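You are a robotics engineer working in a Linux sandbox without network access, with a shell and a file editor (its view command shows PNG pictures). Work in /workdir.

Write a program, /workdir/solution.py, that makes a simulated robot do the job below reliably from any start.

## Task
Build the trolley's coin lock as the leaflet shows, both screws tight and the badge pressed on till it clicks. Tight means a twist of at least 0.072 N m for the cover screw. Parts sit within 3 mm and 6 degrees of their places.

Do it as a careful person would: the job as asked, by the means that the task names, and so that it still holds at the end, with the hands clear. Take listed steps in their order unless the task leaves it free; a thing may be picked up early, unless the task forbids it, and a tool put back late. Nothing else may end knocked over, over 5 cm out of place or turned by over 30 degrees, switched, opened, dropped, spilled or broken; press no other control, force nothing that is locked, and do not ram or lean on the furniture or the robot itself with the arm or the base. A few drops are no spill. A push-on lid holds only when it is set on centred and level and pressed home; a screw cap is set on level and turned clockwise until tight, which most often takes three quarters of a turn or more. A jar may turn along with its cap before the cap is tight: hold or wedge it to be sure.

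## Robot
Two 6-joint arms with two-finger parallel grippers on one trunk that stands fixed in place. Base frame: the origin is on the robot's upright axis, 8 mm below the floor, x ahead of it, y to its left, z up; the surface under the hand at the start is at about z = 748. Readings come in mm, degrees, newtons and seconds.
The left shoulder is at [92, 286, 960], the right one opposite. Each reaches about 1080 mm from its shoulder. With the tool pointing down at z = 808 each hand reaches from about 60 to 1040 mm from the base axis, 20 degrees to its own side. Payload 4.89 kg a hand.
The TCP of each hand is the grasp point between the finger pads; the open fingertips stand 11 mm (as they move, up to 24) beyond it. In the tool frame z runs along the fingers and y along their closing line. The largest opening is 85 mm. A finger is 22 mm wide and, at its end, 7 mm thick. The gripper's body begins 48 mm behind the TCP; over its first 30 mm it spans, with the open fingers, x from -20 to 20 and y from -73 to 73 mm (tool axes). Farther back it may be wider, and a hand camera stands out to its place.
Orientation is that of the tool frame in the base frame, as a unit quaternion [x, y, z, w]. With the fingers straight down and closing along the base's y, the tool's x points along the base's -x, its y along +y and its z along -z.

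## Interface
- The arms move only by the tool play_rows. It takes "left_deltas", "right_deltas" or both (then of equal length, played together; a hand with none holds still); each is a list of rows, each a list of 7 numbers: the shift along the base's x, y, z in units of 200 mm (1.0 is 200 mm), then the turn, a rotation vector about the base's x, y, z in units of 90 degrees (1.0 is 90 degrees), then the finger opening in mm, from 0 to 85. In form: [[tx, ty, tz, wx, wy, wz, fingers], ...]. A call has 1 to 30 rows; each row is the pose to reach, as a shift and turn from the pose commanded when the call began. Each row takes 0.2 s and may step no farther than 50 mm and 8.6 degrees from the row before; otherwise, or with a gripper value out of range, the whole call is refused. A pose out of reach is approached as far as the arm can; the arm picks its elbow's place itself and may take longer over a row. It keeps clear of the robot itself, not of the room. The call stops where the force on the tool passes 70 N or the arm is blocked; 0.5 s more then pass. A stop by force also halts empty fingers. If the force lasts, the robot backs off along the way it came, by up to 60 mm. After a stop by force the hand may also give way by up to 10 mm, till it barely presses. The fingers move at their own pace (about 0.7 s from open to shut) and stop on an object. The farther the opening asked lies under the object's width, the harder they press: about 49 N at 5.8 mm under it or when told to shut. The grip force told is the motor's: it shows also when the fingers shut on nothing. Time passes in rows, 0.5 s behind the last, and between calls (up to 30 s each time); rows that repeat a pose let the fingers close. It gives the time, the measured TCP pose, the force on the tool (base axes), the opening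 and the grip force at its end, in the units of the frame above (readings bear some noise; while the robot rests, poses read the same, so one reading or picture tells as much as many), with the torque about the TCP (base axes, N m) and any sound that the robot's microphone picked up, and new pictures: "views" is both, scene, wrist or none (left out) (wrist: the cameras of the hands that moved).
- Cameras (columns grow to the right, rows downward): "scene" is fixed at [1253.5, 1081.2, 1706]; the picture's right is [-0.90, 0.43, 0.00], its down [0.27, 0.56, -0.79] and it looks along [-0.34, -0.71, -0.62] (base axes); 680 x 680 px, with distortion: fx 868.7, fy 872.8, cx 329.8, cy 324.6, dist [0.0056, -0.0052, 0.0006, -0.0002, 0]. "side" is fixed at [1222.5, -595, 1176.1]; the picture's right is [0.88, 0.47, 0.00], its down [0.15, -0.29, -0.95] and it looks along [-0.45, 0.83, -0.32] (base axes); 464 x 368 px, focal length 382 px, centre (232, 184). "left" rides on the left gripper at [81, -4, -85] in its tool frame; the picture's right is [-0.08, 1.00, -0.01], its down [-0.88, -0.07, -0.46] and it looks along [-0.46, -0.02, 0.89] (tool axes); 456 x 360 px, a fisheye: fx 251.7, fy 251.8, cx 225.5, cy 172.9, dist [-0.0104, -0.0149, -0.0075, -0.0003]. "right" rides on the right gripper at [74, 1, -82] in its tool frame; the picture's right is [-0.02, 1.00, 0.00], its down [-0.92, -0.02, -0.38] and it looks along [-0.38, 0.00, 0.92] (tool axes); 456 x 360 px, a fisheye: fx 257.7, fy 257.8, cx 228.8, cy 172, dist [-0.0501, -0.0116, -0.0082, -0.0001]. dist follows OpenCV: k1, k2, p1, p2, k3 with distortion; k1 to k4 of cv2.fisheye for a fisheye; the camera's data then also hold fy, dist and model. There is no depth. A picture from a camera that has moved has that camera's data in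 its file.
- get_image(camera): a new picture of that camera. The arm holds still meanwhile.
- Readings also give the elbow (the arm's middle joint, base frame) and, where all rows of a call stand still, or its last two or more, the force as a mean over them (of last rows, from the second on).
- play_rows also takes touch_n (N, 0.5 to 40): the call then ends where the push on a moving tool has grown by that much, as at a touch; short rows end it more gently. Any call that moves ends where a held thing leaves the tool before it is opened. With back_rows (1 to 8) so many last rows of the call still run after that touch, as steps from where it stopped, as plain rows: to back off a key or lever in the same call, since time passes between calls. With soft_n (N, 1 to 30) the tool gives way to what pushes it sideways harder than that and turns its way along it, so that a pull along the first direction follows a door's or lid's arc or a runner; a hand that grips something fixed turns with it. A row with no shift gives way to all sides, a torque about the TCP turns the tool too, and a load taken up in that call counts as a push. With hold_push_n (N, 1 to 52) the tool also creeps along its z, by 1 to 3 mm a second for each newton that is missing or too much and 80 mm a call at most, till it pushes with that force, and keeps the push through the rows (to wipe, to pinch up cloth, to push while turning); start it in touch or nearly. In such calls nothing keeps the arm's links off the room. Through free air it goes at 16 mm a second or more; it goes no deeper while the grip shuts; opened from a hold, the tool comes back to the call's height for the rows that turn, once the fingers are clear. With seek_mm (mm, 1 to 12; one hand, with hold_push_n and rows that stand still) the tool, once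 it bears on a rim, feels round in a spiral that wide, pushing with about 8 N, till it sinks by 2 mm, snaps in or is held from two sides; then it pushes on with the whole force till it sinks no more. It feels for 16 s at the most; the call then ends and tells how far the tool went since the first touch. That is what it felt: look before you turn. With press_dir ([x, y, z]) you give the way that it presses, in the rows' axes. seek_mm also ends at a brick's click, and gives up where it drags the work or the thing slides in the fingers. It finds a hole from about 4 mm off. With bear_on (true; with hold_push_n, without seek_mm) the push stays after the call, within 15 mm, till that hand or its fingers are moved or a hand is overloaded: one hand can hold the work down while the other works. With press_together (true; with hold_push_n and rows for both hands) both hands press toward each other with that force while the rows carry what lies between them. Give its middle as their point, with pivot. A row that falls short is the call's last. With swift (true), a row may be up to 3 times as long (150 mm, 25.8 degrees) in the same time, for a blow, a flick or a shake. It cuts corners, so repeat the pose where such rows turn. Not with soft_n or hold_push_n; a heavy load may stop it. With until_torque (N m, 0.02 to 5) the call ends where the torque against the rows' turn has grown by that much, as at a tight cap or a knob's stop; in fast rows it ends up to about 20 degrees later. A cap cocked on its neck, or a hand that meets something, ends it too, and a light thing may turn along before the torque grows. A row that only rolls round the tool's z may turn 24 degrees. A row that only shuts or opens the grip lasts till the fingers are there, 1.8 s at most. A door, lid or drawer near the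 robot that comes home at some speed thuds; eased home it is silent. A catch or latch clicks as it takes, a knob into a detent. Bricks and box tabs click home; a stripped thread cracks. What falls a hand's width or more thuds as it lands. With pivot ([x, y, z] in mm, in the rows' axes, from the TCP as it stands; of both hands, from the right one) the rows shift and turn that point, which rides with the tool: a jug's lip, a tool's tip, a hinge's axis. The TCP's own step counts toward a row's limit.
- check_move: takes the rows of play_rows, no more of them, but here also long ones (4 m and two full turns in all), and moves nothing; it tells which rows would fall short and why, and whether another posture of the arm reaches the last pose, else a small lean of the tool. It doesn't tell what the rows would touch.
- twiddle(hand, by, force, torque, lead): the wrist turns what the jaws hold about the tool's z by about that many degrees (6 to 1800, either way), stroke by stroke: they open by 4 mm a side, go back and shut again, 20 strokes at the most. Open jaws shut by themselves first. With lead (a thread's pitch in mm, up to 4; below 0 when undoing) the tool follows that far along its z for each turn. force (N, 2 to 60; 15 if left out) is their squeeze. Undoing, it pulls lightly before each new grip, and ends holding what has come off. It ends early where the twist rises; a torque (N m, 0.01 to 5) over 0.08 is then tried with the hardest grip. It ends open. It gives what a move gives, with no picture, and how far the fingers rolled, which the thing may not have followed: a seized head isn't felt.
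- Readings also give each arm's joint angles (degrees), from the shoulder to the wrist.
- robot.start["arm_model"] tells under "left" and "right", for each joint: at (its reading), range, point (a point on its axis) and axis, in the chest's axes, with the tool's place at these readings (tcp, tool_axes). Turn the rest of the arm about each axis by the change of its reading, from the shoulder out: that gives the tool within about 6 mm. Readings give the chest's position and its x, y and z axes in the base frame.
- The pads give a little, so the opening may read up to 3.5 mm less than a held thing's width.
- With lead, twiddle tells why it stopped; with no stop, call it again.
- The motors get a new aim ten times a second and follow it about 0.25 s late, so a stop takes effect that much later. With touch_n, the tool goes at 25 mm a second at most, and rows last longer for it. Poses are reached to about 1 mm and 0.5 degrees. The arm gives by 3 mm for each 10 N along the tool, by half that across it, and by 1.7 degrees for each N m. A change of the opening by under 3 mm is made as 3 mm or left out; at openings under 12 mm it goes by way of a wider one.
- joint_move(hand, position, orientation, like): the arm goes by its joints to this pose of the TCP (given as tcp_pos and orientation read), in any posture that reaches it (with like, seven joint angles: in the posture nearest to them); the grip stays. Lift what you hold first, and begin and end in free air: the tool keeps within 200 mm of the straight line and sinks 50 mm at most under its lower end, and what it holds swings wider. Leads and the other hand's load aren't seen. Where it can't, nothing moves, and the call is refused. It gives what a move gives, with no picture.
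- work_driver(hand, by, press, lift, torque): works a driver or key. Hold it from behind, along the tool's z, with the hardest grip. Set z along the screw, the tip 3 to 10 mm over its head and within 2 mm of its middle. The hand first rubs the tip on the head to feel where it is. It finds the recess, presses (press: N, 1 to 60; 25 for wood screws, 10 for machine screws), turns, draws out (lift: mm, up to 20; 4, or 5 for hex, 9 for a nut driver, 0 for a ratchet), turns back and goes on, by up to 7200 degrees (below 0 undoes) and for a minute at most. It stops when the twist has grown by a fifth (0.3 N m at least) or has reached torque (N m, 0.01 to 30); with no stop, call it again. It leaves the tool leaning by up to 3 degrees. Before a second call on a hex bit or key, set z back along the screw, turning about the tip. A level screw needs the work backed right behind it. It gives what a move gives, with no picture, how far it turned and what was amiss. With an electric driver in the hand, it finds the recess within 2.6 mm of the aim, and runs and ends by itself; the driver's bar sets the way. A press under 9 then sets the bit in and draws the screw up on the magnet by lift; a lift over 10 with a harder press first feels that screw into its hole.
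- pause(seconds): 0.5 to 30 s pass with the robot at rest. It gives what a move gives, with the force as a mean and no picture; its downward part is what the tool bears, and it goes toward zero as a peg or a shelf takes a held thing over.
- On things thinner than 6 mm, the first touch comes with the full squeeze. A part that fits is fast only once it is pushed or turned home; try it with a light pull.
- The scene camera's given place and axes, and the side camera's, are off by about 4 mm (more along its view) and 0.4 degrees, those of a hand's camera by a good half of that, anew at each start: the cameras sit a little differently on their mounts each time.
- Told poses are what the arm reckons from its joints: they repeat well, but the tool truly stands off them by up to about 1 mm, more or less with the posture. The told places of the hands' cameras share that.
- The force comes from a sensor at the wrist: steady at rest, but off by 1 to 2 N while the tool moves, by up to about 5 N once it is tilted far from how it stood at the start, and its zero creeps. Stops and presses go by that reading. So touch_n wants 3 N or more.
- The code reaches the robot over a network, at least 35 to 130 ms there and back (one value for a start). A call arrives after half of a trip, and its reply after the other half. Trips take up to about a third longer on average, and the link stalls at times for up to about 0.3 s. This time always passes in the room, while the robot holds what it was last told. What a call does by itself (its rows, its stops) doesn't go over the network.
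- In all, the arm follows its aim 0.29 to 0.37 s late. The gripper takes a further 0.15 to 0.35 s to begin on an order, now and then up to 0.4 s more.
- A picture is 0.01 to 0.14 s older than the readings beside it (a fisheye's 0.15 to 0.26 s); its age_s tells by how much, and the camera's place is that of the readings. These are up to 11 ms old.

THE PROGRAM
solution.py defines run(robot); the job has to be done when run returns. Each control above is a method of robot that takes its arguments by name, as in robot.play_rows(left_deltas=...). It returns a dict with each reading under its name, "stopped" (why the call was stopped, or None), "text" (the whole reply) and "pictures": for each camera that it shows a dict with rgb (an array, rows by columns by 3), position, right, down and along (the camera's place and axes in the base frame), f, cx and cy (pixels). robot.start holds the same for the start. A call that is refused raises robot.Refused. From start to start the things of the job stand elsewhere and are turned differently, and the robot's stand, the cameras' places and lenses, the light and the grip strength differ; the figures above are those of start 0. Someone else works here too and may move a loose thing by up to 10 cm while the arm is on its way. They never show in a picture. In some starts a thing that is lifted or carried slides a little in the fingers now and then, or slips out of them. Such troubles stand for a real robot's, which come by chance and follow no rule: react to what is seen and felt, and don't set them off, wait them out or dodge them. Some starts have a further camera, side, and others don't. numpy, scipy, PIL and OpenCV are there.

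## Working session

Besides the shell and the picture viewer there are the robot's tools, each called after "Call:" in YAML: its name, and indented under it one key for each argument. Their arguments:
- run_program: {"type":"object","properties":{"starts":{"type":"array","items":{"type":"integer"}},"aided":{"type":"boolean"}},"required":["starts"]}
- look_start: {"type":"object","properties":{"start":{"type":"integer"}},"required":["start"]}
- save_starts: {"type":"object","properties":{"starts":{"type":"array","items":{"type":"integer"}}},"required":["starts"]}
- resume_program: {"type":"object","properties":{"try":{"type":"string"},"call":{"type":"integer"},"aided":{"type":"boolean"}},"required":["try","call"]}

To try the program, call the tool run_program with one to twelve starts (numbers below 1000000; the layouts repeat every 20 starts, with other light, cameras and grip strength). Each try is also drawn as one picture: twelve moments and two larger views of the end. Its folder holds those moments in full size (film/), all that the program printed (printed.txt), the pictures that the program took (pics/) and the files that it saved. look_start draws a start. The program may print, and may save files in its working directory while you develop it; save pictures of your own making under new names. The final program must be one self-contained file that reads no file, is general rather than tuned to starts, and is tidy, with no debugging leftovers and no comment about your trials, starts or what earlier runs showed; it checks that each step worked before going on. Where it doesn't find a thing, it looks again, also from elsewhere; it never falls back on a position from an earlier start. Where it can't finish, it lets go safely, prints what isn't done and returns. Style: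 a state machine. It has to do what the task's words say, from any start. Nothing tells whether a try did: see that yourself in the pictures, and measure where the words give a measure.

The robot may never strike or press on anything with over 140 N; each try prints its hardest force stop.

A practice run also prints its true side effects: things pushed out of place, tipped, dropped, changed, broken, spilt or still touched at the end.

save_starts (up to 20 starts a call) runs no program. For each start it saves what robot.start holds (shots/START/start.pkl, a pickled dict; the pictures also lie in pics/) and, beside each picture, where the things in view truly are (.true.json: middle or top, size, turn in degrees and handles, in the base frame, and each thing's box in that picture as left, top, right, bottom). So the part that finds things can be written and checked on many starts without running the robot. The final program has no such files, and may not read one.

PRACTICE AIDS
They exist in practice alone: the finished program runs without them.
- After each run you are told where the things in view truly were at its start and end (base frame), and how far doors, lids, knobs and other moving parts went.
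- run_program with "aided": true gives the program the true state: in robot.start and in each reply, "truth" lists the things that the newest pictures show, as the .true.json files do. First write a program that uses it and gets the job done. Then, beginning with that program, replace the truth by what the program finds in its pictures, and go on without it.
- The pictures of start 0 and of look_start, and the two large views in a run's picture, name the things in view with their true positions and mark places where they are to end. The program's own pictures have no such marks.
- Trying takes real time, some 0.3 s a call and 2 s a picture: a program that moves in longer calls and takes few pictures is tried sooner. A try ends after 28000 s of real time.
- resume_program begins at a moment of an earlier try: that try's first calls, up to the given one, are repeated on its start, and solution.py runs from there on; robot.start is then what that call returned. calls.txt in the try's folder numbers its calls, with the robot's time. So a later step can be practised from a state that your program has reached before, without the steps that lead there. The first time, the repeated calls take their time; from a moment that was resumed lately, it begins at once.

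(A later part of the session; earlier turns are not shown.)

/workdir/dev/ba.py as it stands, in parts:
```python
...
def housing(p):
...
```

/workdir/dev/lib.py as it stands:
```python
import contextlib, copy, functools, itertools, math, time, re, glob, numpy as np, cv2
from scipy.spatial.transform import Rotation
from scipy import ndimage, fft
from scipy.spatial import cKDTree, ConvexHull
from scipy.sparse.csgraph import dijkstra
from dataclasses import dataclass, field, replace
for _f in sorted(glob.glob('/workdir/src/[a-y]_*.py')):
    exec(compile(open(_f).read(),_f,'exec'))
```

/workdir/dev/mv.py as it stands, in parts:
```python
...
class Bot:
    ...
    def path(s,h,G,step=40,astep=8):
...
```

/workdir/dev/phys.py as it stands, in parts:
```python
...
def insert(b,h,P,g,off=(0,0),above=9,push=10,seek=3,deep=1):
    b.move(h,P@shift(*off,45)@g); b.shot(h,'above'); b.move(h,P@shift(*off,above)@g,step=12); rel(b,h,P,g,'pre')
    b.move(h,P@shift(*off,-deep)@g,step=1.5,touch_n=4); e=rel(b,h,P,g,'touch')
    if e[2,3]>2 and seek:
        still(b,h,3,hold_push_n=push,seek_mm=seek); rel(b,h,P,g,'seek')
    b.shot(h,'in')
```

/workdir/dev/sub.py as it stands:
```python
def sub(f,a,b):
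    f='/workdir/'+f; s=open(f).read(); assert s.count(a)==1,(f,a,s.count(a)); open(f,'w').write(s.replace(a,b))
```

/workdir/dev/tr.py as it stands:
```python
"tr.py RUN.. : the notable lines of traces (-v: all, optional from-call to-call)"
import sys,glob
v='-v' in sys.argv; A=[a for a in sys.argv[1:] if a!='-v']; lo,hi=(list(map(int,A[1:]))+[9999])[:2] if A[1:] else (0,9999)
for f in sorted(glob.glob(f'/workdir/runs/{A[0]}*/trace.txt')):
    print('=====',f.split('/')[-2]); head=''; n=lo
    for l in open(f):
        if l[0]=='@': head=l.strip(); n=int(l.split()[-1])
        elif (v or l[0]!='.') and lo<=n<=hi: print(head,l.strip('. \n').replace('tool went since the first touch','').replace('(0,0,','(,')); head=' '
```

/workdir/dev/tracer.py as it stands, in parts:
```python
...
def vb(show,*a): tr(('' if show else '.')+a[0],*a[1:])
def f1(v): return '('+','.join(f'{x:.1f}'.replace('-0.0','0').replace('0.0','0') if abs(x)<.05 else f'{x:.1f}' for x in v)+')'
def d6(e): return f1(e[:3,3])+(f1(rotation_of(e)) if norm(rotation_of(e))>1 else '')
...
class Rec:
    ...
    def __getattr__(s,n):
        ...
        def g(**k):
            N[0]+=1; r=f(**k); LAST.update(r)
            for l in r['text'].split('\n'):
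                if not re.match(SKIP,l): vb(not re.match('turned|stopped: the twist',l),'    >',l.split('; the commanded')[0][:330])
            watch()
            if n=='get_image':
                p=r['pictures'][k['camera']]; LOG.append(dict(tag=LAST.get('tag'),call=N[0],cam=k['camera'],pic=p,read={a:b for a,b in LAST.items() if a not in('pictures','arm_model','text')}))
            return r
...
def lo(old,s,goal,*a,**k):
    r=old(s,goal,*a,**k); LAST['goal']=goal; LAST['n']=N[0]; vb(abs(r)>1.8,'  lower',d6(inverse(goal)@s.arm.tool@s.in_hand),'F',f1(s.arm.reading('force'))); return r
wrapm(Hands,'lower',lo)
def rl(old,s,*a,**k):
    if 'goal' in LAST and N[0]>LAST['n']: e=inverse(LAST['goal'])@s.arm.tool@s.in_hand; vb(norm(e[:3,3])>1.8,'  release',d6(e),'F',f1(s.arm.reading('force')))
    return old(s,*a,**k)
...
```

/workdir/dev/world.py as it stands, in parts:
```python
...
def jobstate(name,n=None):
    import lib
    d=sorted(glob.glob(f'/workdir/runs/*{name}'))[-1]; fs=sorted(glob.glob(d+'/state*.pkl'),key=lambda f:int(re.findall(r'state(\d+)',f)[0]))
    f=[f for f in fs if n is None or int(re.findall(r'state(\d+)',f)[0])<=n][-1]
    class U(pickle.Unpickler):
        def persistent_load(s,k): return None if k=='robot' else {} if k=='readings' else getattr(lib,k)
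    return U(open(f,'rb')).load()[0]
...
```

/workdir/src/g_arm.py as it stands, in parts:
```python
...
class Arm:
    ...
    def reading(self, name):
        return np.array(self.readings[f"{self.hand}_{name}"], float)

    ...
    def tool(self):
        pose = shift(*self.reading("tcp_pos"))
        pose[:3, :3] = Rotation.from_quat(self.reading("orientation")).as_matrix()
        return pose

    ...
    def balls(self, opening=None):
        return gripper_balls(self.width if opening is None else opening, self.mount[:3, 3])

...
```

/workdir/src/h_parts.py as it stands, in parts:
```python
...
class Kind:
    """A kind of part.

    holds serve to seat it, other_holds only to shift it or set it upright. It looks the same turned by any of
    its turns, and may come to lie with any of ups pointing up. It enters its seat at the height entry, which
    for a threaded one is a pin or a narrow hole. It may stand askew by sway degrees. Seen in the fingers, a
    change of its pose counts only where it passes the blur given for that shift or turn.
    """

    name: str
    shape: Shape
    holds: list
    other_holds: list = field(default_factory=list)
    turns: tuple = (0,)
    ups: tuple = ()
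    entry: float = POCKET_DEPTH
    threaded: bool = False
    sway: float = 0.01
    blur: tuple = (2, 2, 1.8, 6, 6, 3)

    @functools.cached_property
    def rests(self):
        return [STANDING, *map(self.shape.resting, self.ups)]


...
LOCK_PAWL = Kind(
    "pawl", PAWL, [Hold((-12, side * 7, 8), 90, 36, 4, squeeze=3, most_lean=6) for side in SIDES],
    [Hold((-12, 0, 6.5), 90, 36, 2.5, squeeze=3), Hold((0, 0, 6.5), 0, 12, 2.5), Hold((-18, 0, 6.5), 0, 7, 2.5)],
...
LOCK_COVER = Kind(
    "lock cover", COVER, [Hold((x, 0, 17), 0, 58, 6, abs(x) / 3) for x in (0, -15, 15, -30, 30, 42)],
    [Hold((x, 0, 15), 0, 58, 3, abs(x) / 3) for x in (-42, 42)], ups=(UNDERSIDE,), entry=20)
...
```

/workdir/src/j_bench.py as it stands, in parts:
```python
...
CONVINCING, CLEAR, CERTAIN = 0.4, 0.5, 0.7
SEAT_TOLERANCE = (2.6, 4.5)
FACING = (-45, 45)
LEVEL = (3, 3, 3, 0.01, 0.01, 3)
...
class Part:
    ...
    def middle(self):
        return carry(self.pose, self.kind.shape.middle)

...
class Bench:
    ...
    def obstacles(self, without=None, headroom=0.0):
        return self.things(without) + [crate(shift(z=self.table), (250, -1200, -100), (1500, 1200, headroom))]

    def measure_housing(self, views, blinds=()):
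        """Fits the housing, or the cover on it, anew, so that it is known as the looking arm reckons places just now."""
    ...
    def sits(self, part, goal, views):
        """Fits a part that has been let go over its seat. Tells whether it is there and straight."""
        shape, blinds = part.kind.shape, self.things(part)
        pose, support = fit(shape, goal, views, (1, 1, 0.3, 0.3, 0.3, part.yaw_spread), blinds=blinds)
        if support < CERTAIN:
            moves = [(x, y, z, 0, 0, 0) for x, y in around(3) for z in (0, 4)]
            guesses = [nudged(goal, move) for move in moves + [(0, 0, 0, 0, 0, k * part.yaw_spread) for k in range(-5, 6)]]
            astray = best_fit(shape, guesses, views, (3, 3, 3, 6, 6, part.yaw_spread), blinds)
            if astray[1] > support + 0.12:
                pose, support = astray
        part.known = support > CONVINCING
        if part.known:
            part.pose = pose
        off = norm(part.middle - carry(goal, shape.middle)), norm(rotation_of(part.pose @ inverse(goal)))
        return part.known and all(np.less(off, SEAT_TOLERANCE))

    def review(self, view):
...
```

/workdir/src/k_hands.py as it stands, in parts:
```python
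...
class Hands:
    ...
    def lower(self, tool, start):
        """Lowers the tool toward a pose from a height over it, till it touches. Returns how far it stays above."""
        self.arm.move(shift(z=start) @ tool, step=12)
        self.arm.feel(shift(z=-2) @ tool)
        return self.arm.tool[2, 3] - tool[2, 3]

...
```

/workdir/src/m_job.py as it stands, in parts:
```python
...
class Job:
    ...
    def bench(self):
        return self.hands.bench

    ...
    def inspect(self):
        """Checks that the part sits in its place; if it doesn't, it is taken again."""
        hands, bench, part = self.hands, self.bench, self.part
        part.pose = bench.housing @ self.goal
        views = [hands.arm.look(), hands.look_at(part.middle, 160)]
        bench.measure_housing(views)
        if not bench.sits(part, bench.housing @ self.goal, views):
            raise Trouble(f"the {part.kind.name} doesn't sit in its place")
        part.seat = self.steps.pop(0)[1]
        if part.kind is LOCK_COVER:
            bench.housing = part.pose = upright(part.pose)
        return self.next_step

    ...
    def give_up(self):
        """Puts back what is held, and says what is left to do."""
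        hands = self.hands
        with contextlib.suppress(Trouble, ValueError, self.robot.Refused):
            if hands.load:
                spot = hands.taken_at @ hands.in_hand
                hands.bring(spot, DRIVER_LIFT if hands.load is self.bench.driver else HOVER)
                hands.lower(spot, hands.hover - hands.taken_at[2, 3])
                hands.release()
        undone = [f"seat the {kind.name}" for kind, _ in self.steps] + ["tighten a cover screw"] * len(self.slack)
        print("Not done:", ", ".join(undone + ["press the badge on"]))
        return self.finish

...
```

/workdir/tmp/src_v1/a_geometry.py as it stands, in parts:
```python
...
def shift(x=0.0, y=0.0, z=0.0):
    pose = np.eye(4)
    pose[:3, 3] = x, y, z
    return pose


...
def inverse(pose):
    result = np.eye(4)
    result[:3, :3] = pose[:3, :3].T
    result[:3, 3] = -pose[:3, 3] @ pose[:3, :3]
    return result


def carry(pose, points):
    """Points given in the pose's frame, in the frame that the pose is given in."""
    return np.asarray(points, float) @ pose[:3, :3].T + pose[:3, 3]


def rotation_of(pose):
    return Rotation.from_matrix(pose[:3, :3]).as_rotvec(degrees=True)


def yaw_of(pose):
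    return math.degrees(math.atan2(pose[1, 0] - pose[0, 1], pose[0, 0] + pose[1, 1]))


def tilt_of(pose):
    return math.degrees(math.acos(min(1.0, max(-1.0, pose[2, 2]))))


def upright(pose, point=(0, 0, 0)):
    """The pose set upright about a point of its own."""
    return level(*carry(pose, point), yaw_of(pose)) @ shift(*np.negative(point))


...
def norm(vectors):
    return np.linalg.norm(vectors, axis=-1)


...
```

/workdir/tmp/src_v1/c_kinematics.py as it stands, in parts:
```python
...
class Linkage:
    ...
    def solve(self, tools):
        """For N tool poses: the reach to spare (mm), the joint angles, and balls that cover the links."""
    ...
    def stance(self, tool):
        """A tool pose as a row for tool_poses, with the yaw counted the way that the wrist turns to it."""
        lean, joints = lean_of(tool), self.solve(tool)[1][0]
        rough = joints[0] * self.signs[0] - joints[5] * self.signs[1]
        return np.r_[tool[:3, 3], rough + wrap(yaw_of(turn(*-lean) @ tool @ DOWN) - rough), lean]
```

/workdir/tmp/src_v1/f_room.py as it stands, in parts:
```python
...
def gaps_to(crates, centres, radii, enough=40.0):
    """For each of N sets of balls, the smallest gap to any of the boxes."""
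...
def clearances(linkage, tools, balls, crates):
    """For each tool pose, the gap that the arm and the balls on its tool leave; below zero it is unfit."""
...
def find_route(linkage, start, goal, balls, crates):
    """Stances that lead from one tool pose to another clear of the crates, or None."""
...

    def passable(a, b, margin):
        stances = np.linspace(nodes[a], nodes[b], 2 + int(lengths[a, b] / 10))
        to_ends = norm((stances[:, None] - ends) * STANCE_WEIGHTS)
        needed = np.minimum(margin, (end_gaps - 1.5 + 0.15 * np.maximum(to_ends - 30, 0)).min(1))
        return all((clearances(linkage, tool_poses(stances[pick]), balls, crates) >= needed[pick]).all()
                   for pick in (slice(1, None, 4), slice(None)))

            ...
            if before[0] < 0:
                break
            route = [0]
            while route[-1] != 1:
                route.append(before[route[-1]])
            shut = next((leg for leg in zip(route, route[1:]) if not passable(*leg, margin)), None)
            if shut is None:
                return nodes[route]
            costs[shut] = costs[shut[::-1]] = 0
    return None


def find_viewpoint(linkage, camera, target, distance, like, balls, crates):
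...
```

```bash
cd /workdir && python dev/tr.py 028_start72 -v | cut -c1-250 | head -30; cat runs/028_start72/calls.txt | tail -16 | cut -c1-200; ls runs/028_start72 runs/028_start72/film
```

```text
===== 028_start72
@survey anchor 2 search cover[796 283]-16/0 drawer[1018  -88]-176/0 badge[ 752 -129]108/0 plate[ 830 -243]-18/0 anchor[795 465]91/0 slide[ 929 -152]34/0 pawl[744 -50]-14/0 pawl[ 836 -146]-158/0
  #16 housing 0.78 (0,-0.1,0.2)
@approach anchor 38 take left cost 53 [797 465 766 181   0  18] (-12, 0, 8.4) w 36.5/36 F 70.3 closer 0
@set_down anchor 49 TROUBLE the left arm has no clear route
@set_down anchor 49 TROUBLE the left arm has no clear route
@set_down anchor 49 TROUBLE the left arm has no clear route
@set_down anchor 49 TROUBLE the left arm has no clear route
@set_down anchor 49 TROUBLE the left arm has no clear route
@set_down anchor 49 TROUBLE the left arm has no clear route
@set_down anchor 49 TROUBLE the left arm has no clear route
@set_down anchor 49 TROUBLE the left arm has no clear route
@give_up anchor 49 #19 load 0.61  (0,-0.1,-0.2)(-0.4,0.5,1.9) true(-0.2,0,-0.1)y-0t0
  > heard: click, click
  > stopped in row 30 (left hand): the force on the tool passed its limit at 84 N (the readings are from after the stop)
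@finish anchor 52 > stopped in row 11 (left hand): the arm was blocked (hand on something outside)
  END calls 53 pics 20 t 170 real 344
38 100.2 s get_image
39 109.8 s play_rows
40 113.2 s play_rows
41 113.3 s get_image
42 115.5 s play_rows
43 117.3 s play_rows
44 117.5 s get_image
45 119.3 s play_rows
46 121.7 s play_rows
47 123.3 s play_rows
48 125.3 s play_rows
49 127.7 s play_rows
50 159.1 s play_rows
51 159.2 s get_image
52 166.1 s play_rows
53 169.7 s play_rows
runs/028_start72:
calls.txt
film
film.png
fits.pkl
log.pkl
pics
printed.txt
solution.py
state38.pkl
state49.pkl
trace.txt

runs/028_start72/film:
00_0s.png
01_7s.png
02_23s.png
03_28s.png
04_42s.png
05_52s.png
06_64s.png
07_100s.png
08_117s.png
09_125s.png
10_170s.png
11_170s.png
```

```bash
cd /workdir && cat > tmp/t.py <<'E'
import sys; sys.path.insert(0,'/workdir/dev')
from cache import *
np.set_printoptions(suppress=True,precision=1,linewidth=200)
j=jobstate('028_start72'); B=j.bench; h=j.hands; arm=h.arm; arm.readings['left_grip_width']=36.5
goal=shift(z=HOVER)@j.way.goal@h.way.grasp
print(arm.linkage.stance(arm.aim),arm.linkage.stance(goal),B.table,B.socket[:3,3],B.housing[:3,3])
cr=B.obstacles(headroom=HEADROOM); balls=h.balls()
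print(clearances(arm.linkage,[arm.aim,goal],balls,cr))
def who(T):
    sp,_,c,r=arm.linkage.solve(T); rid=carry(T,balls[:,:3])
    a=sorted((round(gaps_to([k],c,r+LINK_MARGIN)[0],1),i) for i,k in enumerate(cr))[0]; b=sorted((round(gaps_to([k],rid[None],balls[:,3])[0],1),i) for i,k in enumerate(cr))[:2]
    return sp.round(),a,b
for T in (arm.aim,goal):
    for dz in (0,30,70,130,200): print(dz,who(shift(z=dz)@T))
print(len(cr)); t=time.time(); print(find_route(arm.linkage,arm.aim,goal,balls,cr),time.time()-t)
E
python tmp/t.py | sed 's/np.float64//g'
```

```text
[796.9 465.3 807.6 181.5  -0.5  18. ] [613.5 295.7 807.6 160.7   5.9  17. ] 737.7268765458123 [723.7 398.5 743.5] [790.2  85.3 797.7]
[2. 2.]
0 (array([23.]), ((40.0), 0), [((2.0), 39), ((23.7), 2)])
30 (array([23.]), ((40.0), 0), [((26.5), 2), ((27.9), 3)])
70 (array([23.]), ((40.0), 0), [((40.0), 0), ((40.0), 1)])
130 (array([23.]), ((40.0), 0), [((40.0), 0), ((40.0), 1)])
200 (array([23.]), ((40.0), 0), [((40.0), 0), ((40.0), 1)])
0 (array([48.]), ((40.0), 0), [((2.0), 39), ((40.0), 0)])
30 (array([48.]), ((40.0), 0), [((32.0), 39), ((40.0), 0)])
70 (array([48.]), ((40.0), 0), [((40.0), 0), ((40.0), 1)])
130 (array([48.]), ((40.0), 0), [((40.0), 0), ((40.0), 1)])
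200 (array([48.]), ((40.0), 0), [((40.0), 0), ((40.0), 1)])
40
None 11.471315383911133
```

```bash
cd /workdir && cat dev/show.py; python dev/tr.py 028_start83 0 140 | cut -c1-200;python dev/tr.py 028_start84 0 140 | cut -c1-200; grep -h "sits" runs/02[78]*/trace.txt | grep -c . ; grep -h -B1 "sits" runs/028_start66/trace.txt | cut -c1-200
```

```text
"show.py run idx[:half] ... -> tmp/a.png ; idx alone = overlay of fits, idxf = full picture"
import sys; sys.path.insert(0,'/workdir/dev')
from world import *
import lib
d=sorted(glob.glob(f'/workdir/runs/*{sys.argv[1]}'))[-1]; L=pickle.load(open(d+'/log.pkl','rb')); FI=pickle.load(open(d+'/fits.pkl','rb')); ims=[]; px=330
for a in sys.argv[2:]:
    m=re.match(r'(\d+)([fhn]?):?(\d*)',a); i=int(m[1]); v=viewof(L[i]); fs=[f for f in FI if f['view']==i]
    v.rgb=(255*(v.rgb/255.)**.7).astype(np.uint8)
    if m[2]=='f' or not fs: im=cv2.resize(v.rgb,(px,px*v.rgb.shape[0]//v.rgb.shape[1]),interpolation=cv2.INTER_AREA)
    else:
        f=[f for f in fs if (f['what']=='housing')==(m[2]=='h')] or fs; f=f[-1]; v.pose=f['cam']; sh=getattr(lib,f['shape'])
        im=overlay(v,[] if m[2]=='n' else [(sh,f['pose'])],carry(f['pose'],sh.middle),float(m[3] or sh.radius*1.3+6),px=px)
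    im=np.ascontiguousarray(im); cv2.putText(im,a,(3,14),0,.5,(255,255,0),1); ims.append(im)
save('/workdir/tmp/a.png',grid(ims,min(4,len(ims))))
===== 028_start83
@inspect buffer 134 #40 sits False 0.66 0.84 (-3.6,-0.8,-0.7)(-2.0,13.2,-0.1) true(0.1,-0.5,0.9)y31t0
  TROUBLE the pawl buffer doesn't sit in its place
@approach buffer 137 #42 confirm pawl buffer 0.54  (-0.1,0.1,0)
===== 028_start84
@seat buffer 95 lower (-0.1,-0.1,31.0)(-0.3,176.9,-0.3) F (0.3,-0.5,1.4)
  > the left : [-0.1, -1.0, -5.0]
  release (0.9,0.1,35.8)(-0.3,177.1,-1.1) F (-0.6,0.4,2.2)
@seat buffer 115 lower (-1.4,0.1,31.1)(-0.4,173.9,0.2) F (-0.6,0.3,0.4)
  > the left : [-2.2, -0.3, -4.0]
  release (0,-0.3,35.5)(-0.4,173.2,-0.4) F (-1.3,0.2,2.1)
@plan pawl 126 TROUBLE there is no way to take the pawl
@seek_part pawl 126 rummage [37, 38, 39] 0.73@[ 889 -172  741]/1 0.44@[ 891 -170  741]/91 0.43@[ 891 -170  741]/89 true(-0.2,0.4,0.4)y0t0
@plan pawl 133 TROUBLE there is no way to take the pawl
@seek_part pawl 133 rummage [40, 41, 42] 0.73@[ 889 -172  741]/1 0.41@[ 889 -171  740]/90 0.39@[ 889 -171  740]/91 true(-0.3,0.5,0.1)y0t0
@plan pawl 139 TROUBLE there is no way to take the pawl
@seek_part pawl 139 rummage [43, 44, 45] 0.73@[ 889 -172  740]/1 0.40@[ 889 -171  740]/90 0.37@[ 889 -171  740]/90 true(-0.3,0.3,0.6)y0t0
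70
.  #21 housing 0.74 (0.2,-0.2,-0.4)
.  #21 sits True 0.75 (-0.3,0.4,0.1) true(0.8,0.2,1.2)y1t0
--
.  #30 housing 0.76 (0,0.3,-0.1)
.  #30 sits True 0.83 (0,0.2,-0.1) true(0.8,0.6,1.2)y-0t0
--
.  #35 housing 0.75 (-0.1,-0.1,0)
.  #35 sits True 0.74 (0.4,0.3,-0.1) true(0,-0.3,-0.6)y8t0
--
.  #40 housing 0.73 (0,0,-0.2)
  #40 sits False 0.66 0.86 (3.3,-0.5,-0.7)(-2.7,-11.3,0) true(-0.9,0.4,-0.6)y-0t0
--
.  #45 housing 0.74 (-0.3,-0.1,0)
.  #45 sits True 0.68 0.75 (0.2,0.4,-0.2) true(-0.3,0.6,-0.8)y-0t0
```

```bash
cd /workdir && python dev/show.py 028_start66 39:24 40:24 39n:24 40n:24; grep -h "sits" runs/02[78]*/trace.txt | awk '{print $5}' | sort -n | tr '\n' ' '
```

```text
0.62 0.62 0.67 0.68 0.68 0.69 0.70 0.70 0.70 0.71 0.71 0.71 0.71 0.71 0.72 0.72 0.72 0.73 0.74 0.74 0.74 0.75 0.75 0.75 0.75 0.75 0.76 0.76 0.76 0.77 0.78 0.78 0.78 0.78 0.78 0.79 0.79 0.79 0.80 0.81 0.81 0.81 0.83 0.83 0.83 0.83 0.83 0.84 0.84 0.84 0.84 0.84 0.85 0.85 0.86 0.86 0.86 0.86 0.86 0.86 0.86 0.87 0.87 0.87 0.87 0.89 0.89 0.89 0.89 0.92 
```

View /workdir/tmp/a.png

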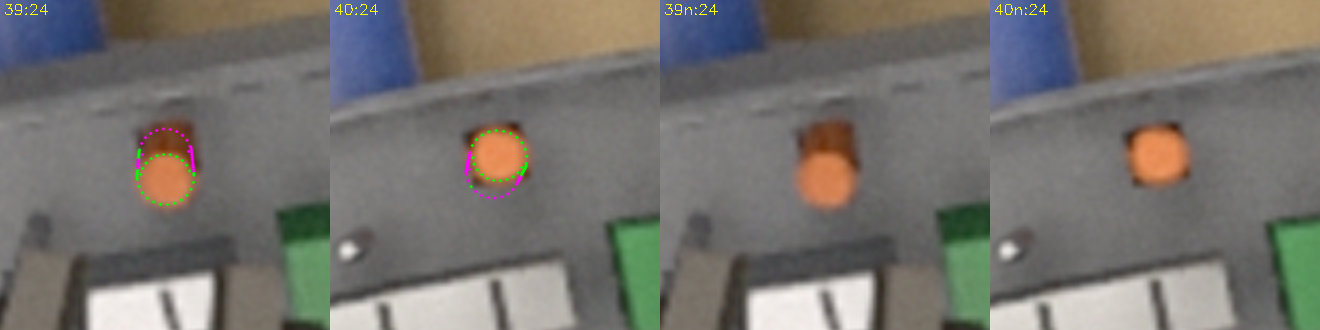

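```bash
cd /workdir && cat > tmp/e.py <<'E'
import sys; sys.path.insert(0,'/workdir/dev')
from sub import sub
sub('src/h_parts.py','side * 7, 8)','side * 7.5, 8)')
sub('src/j_bench.py','SEAT_TOLERANCE = (2.6, 4.5)\n','SEAT_SHIFT, SEAT_TURN = 2.6, 4.5\n')
sub('src/j_bench.py','''        part.known = support > CONVINCING
        if part.known:
            part.pose = pose
        off = norm(part.middle - carry(goal, shape.middle)), norm(rotation_of(part.pose @ inverse(goal)))
        return part.known and all(np.less(off, SEAT_TOLERANCE))
''','''        top, off = (*shape.middle[:2], shape.high[2]), inverse(goal) @ pose
        in_place = (norm(carry(off, top) - top) < SEAT_SHIFT and abs(yaw_of(off)) < SEAT_TURN
                    and tilt_of(off) < max(SEAT_TURN, 150 / shape.radius))
        part.known = support > CONVINCING
        part.pose = pose if part.known and not in_place else goal
        return part.known and in_place
''')
sub('src/m_job.py','''        if part.kind is LOCK_COVER:
            bench.housing = part.pose = upright(part.pose)
''','''        if part.kind is LOCK_COVER:
            bench.measure_housing(views)
''')
sub('src/m_job.py','hands.lower(spot, hands.hover - hands.taken_at[2, 3])','hands.lower(hands.taken_at, hands.hover - hands.taken_at[2, 3])')
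sub('src/f_room.py','''            costs[shut] = costs[shut[::-1]] = 0
''','''            costs[shut] = costs[shut[::-1]] = 0
            tolls = 12.0 * np.isin(np.arange(len(nodes)), shut)
            costs += (tolls + tolls[:, None]) * (costs > 0)
''')
sub('src/f_room.py','''    def passable(a, b, margin):''','''    @functools.cache
    def passable(a, b, margin):''')
sub('dev/tracer.py',"""vb(abs(r)>1.8,'  lower',d6(inverse(goal)@s.arm.tool@s.in_hand),'F',f1(s.arm.reading('force')))""","""vb(r>6.5 or r<-1.9,'  lower',f1((s.arm.tool-goal)[:3,3]),'F',f1(s.arm.reading('force')))""")
sub('dev/tracer.py',"""e=inverse(LAST['goal'])@s.arm.tool@s.in_hand; vb(norm(e[:3,3])>1.8,'  release',d6(e),""","""e=inverse(LAST['goal'])@s.arm.tool; vb(norm(e[:3,3])>2.8 or norm(s.arm.reading('force')[:2])>6,'  release',f1((s.arm.tool-LAST['goal'])[:3,3]),""")
sub('dev/tracer.py',"""vb(not re.match('turned|stopped: the twist',l)""","""vb(not re.match('turned|stopped: the twist|the (left|right) tool went|heard: (click|snap)$',l)""")
E
python tmp/e.py; python tmp/t.py | tail -7; sh dev/res.sh; grep -h "first touch" runs/028*/trace.txt | head -3
```

```text
130 (array([48.]), (np.float64(40.0), 0), [(np.float64(40.0), 0), (np.float64(40.0), 1)])
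200 (array([48.]), (np.float64(40.0), 0), [(np.float64(40.0), 0), (np.float64(40.0), 1)])
40
[[ 796.9  465.3  807.6  181.5   -0.5   18. ]
 [ 762.   463.  1008.   161.    -0.    18. ]
 [ 662.   285.  1008.   161.     6.    17. ]
 [ 613.5  295.7  807.6  160.7    5.9   17. ]] 1.1549880504608154
    > the left tool went since the first touch: [0.9, -0.6, 0.0]
    > the left tool went since the first touch: [-1.4, 0.3, 0.0]
    > the left tool went since the first touch: [-0.2, -0.5, -3.7]
```

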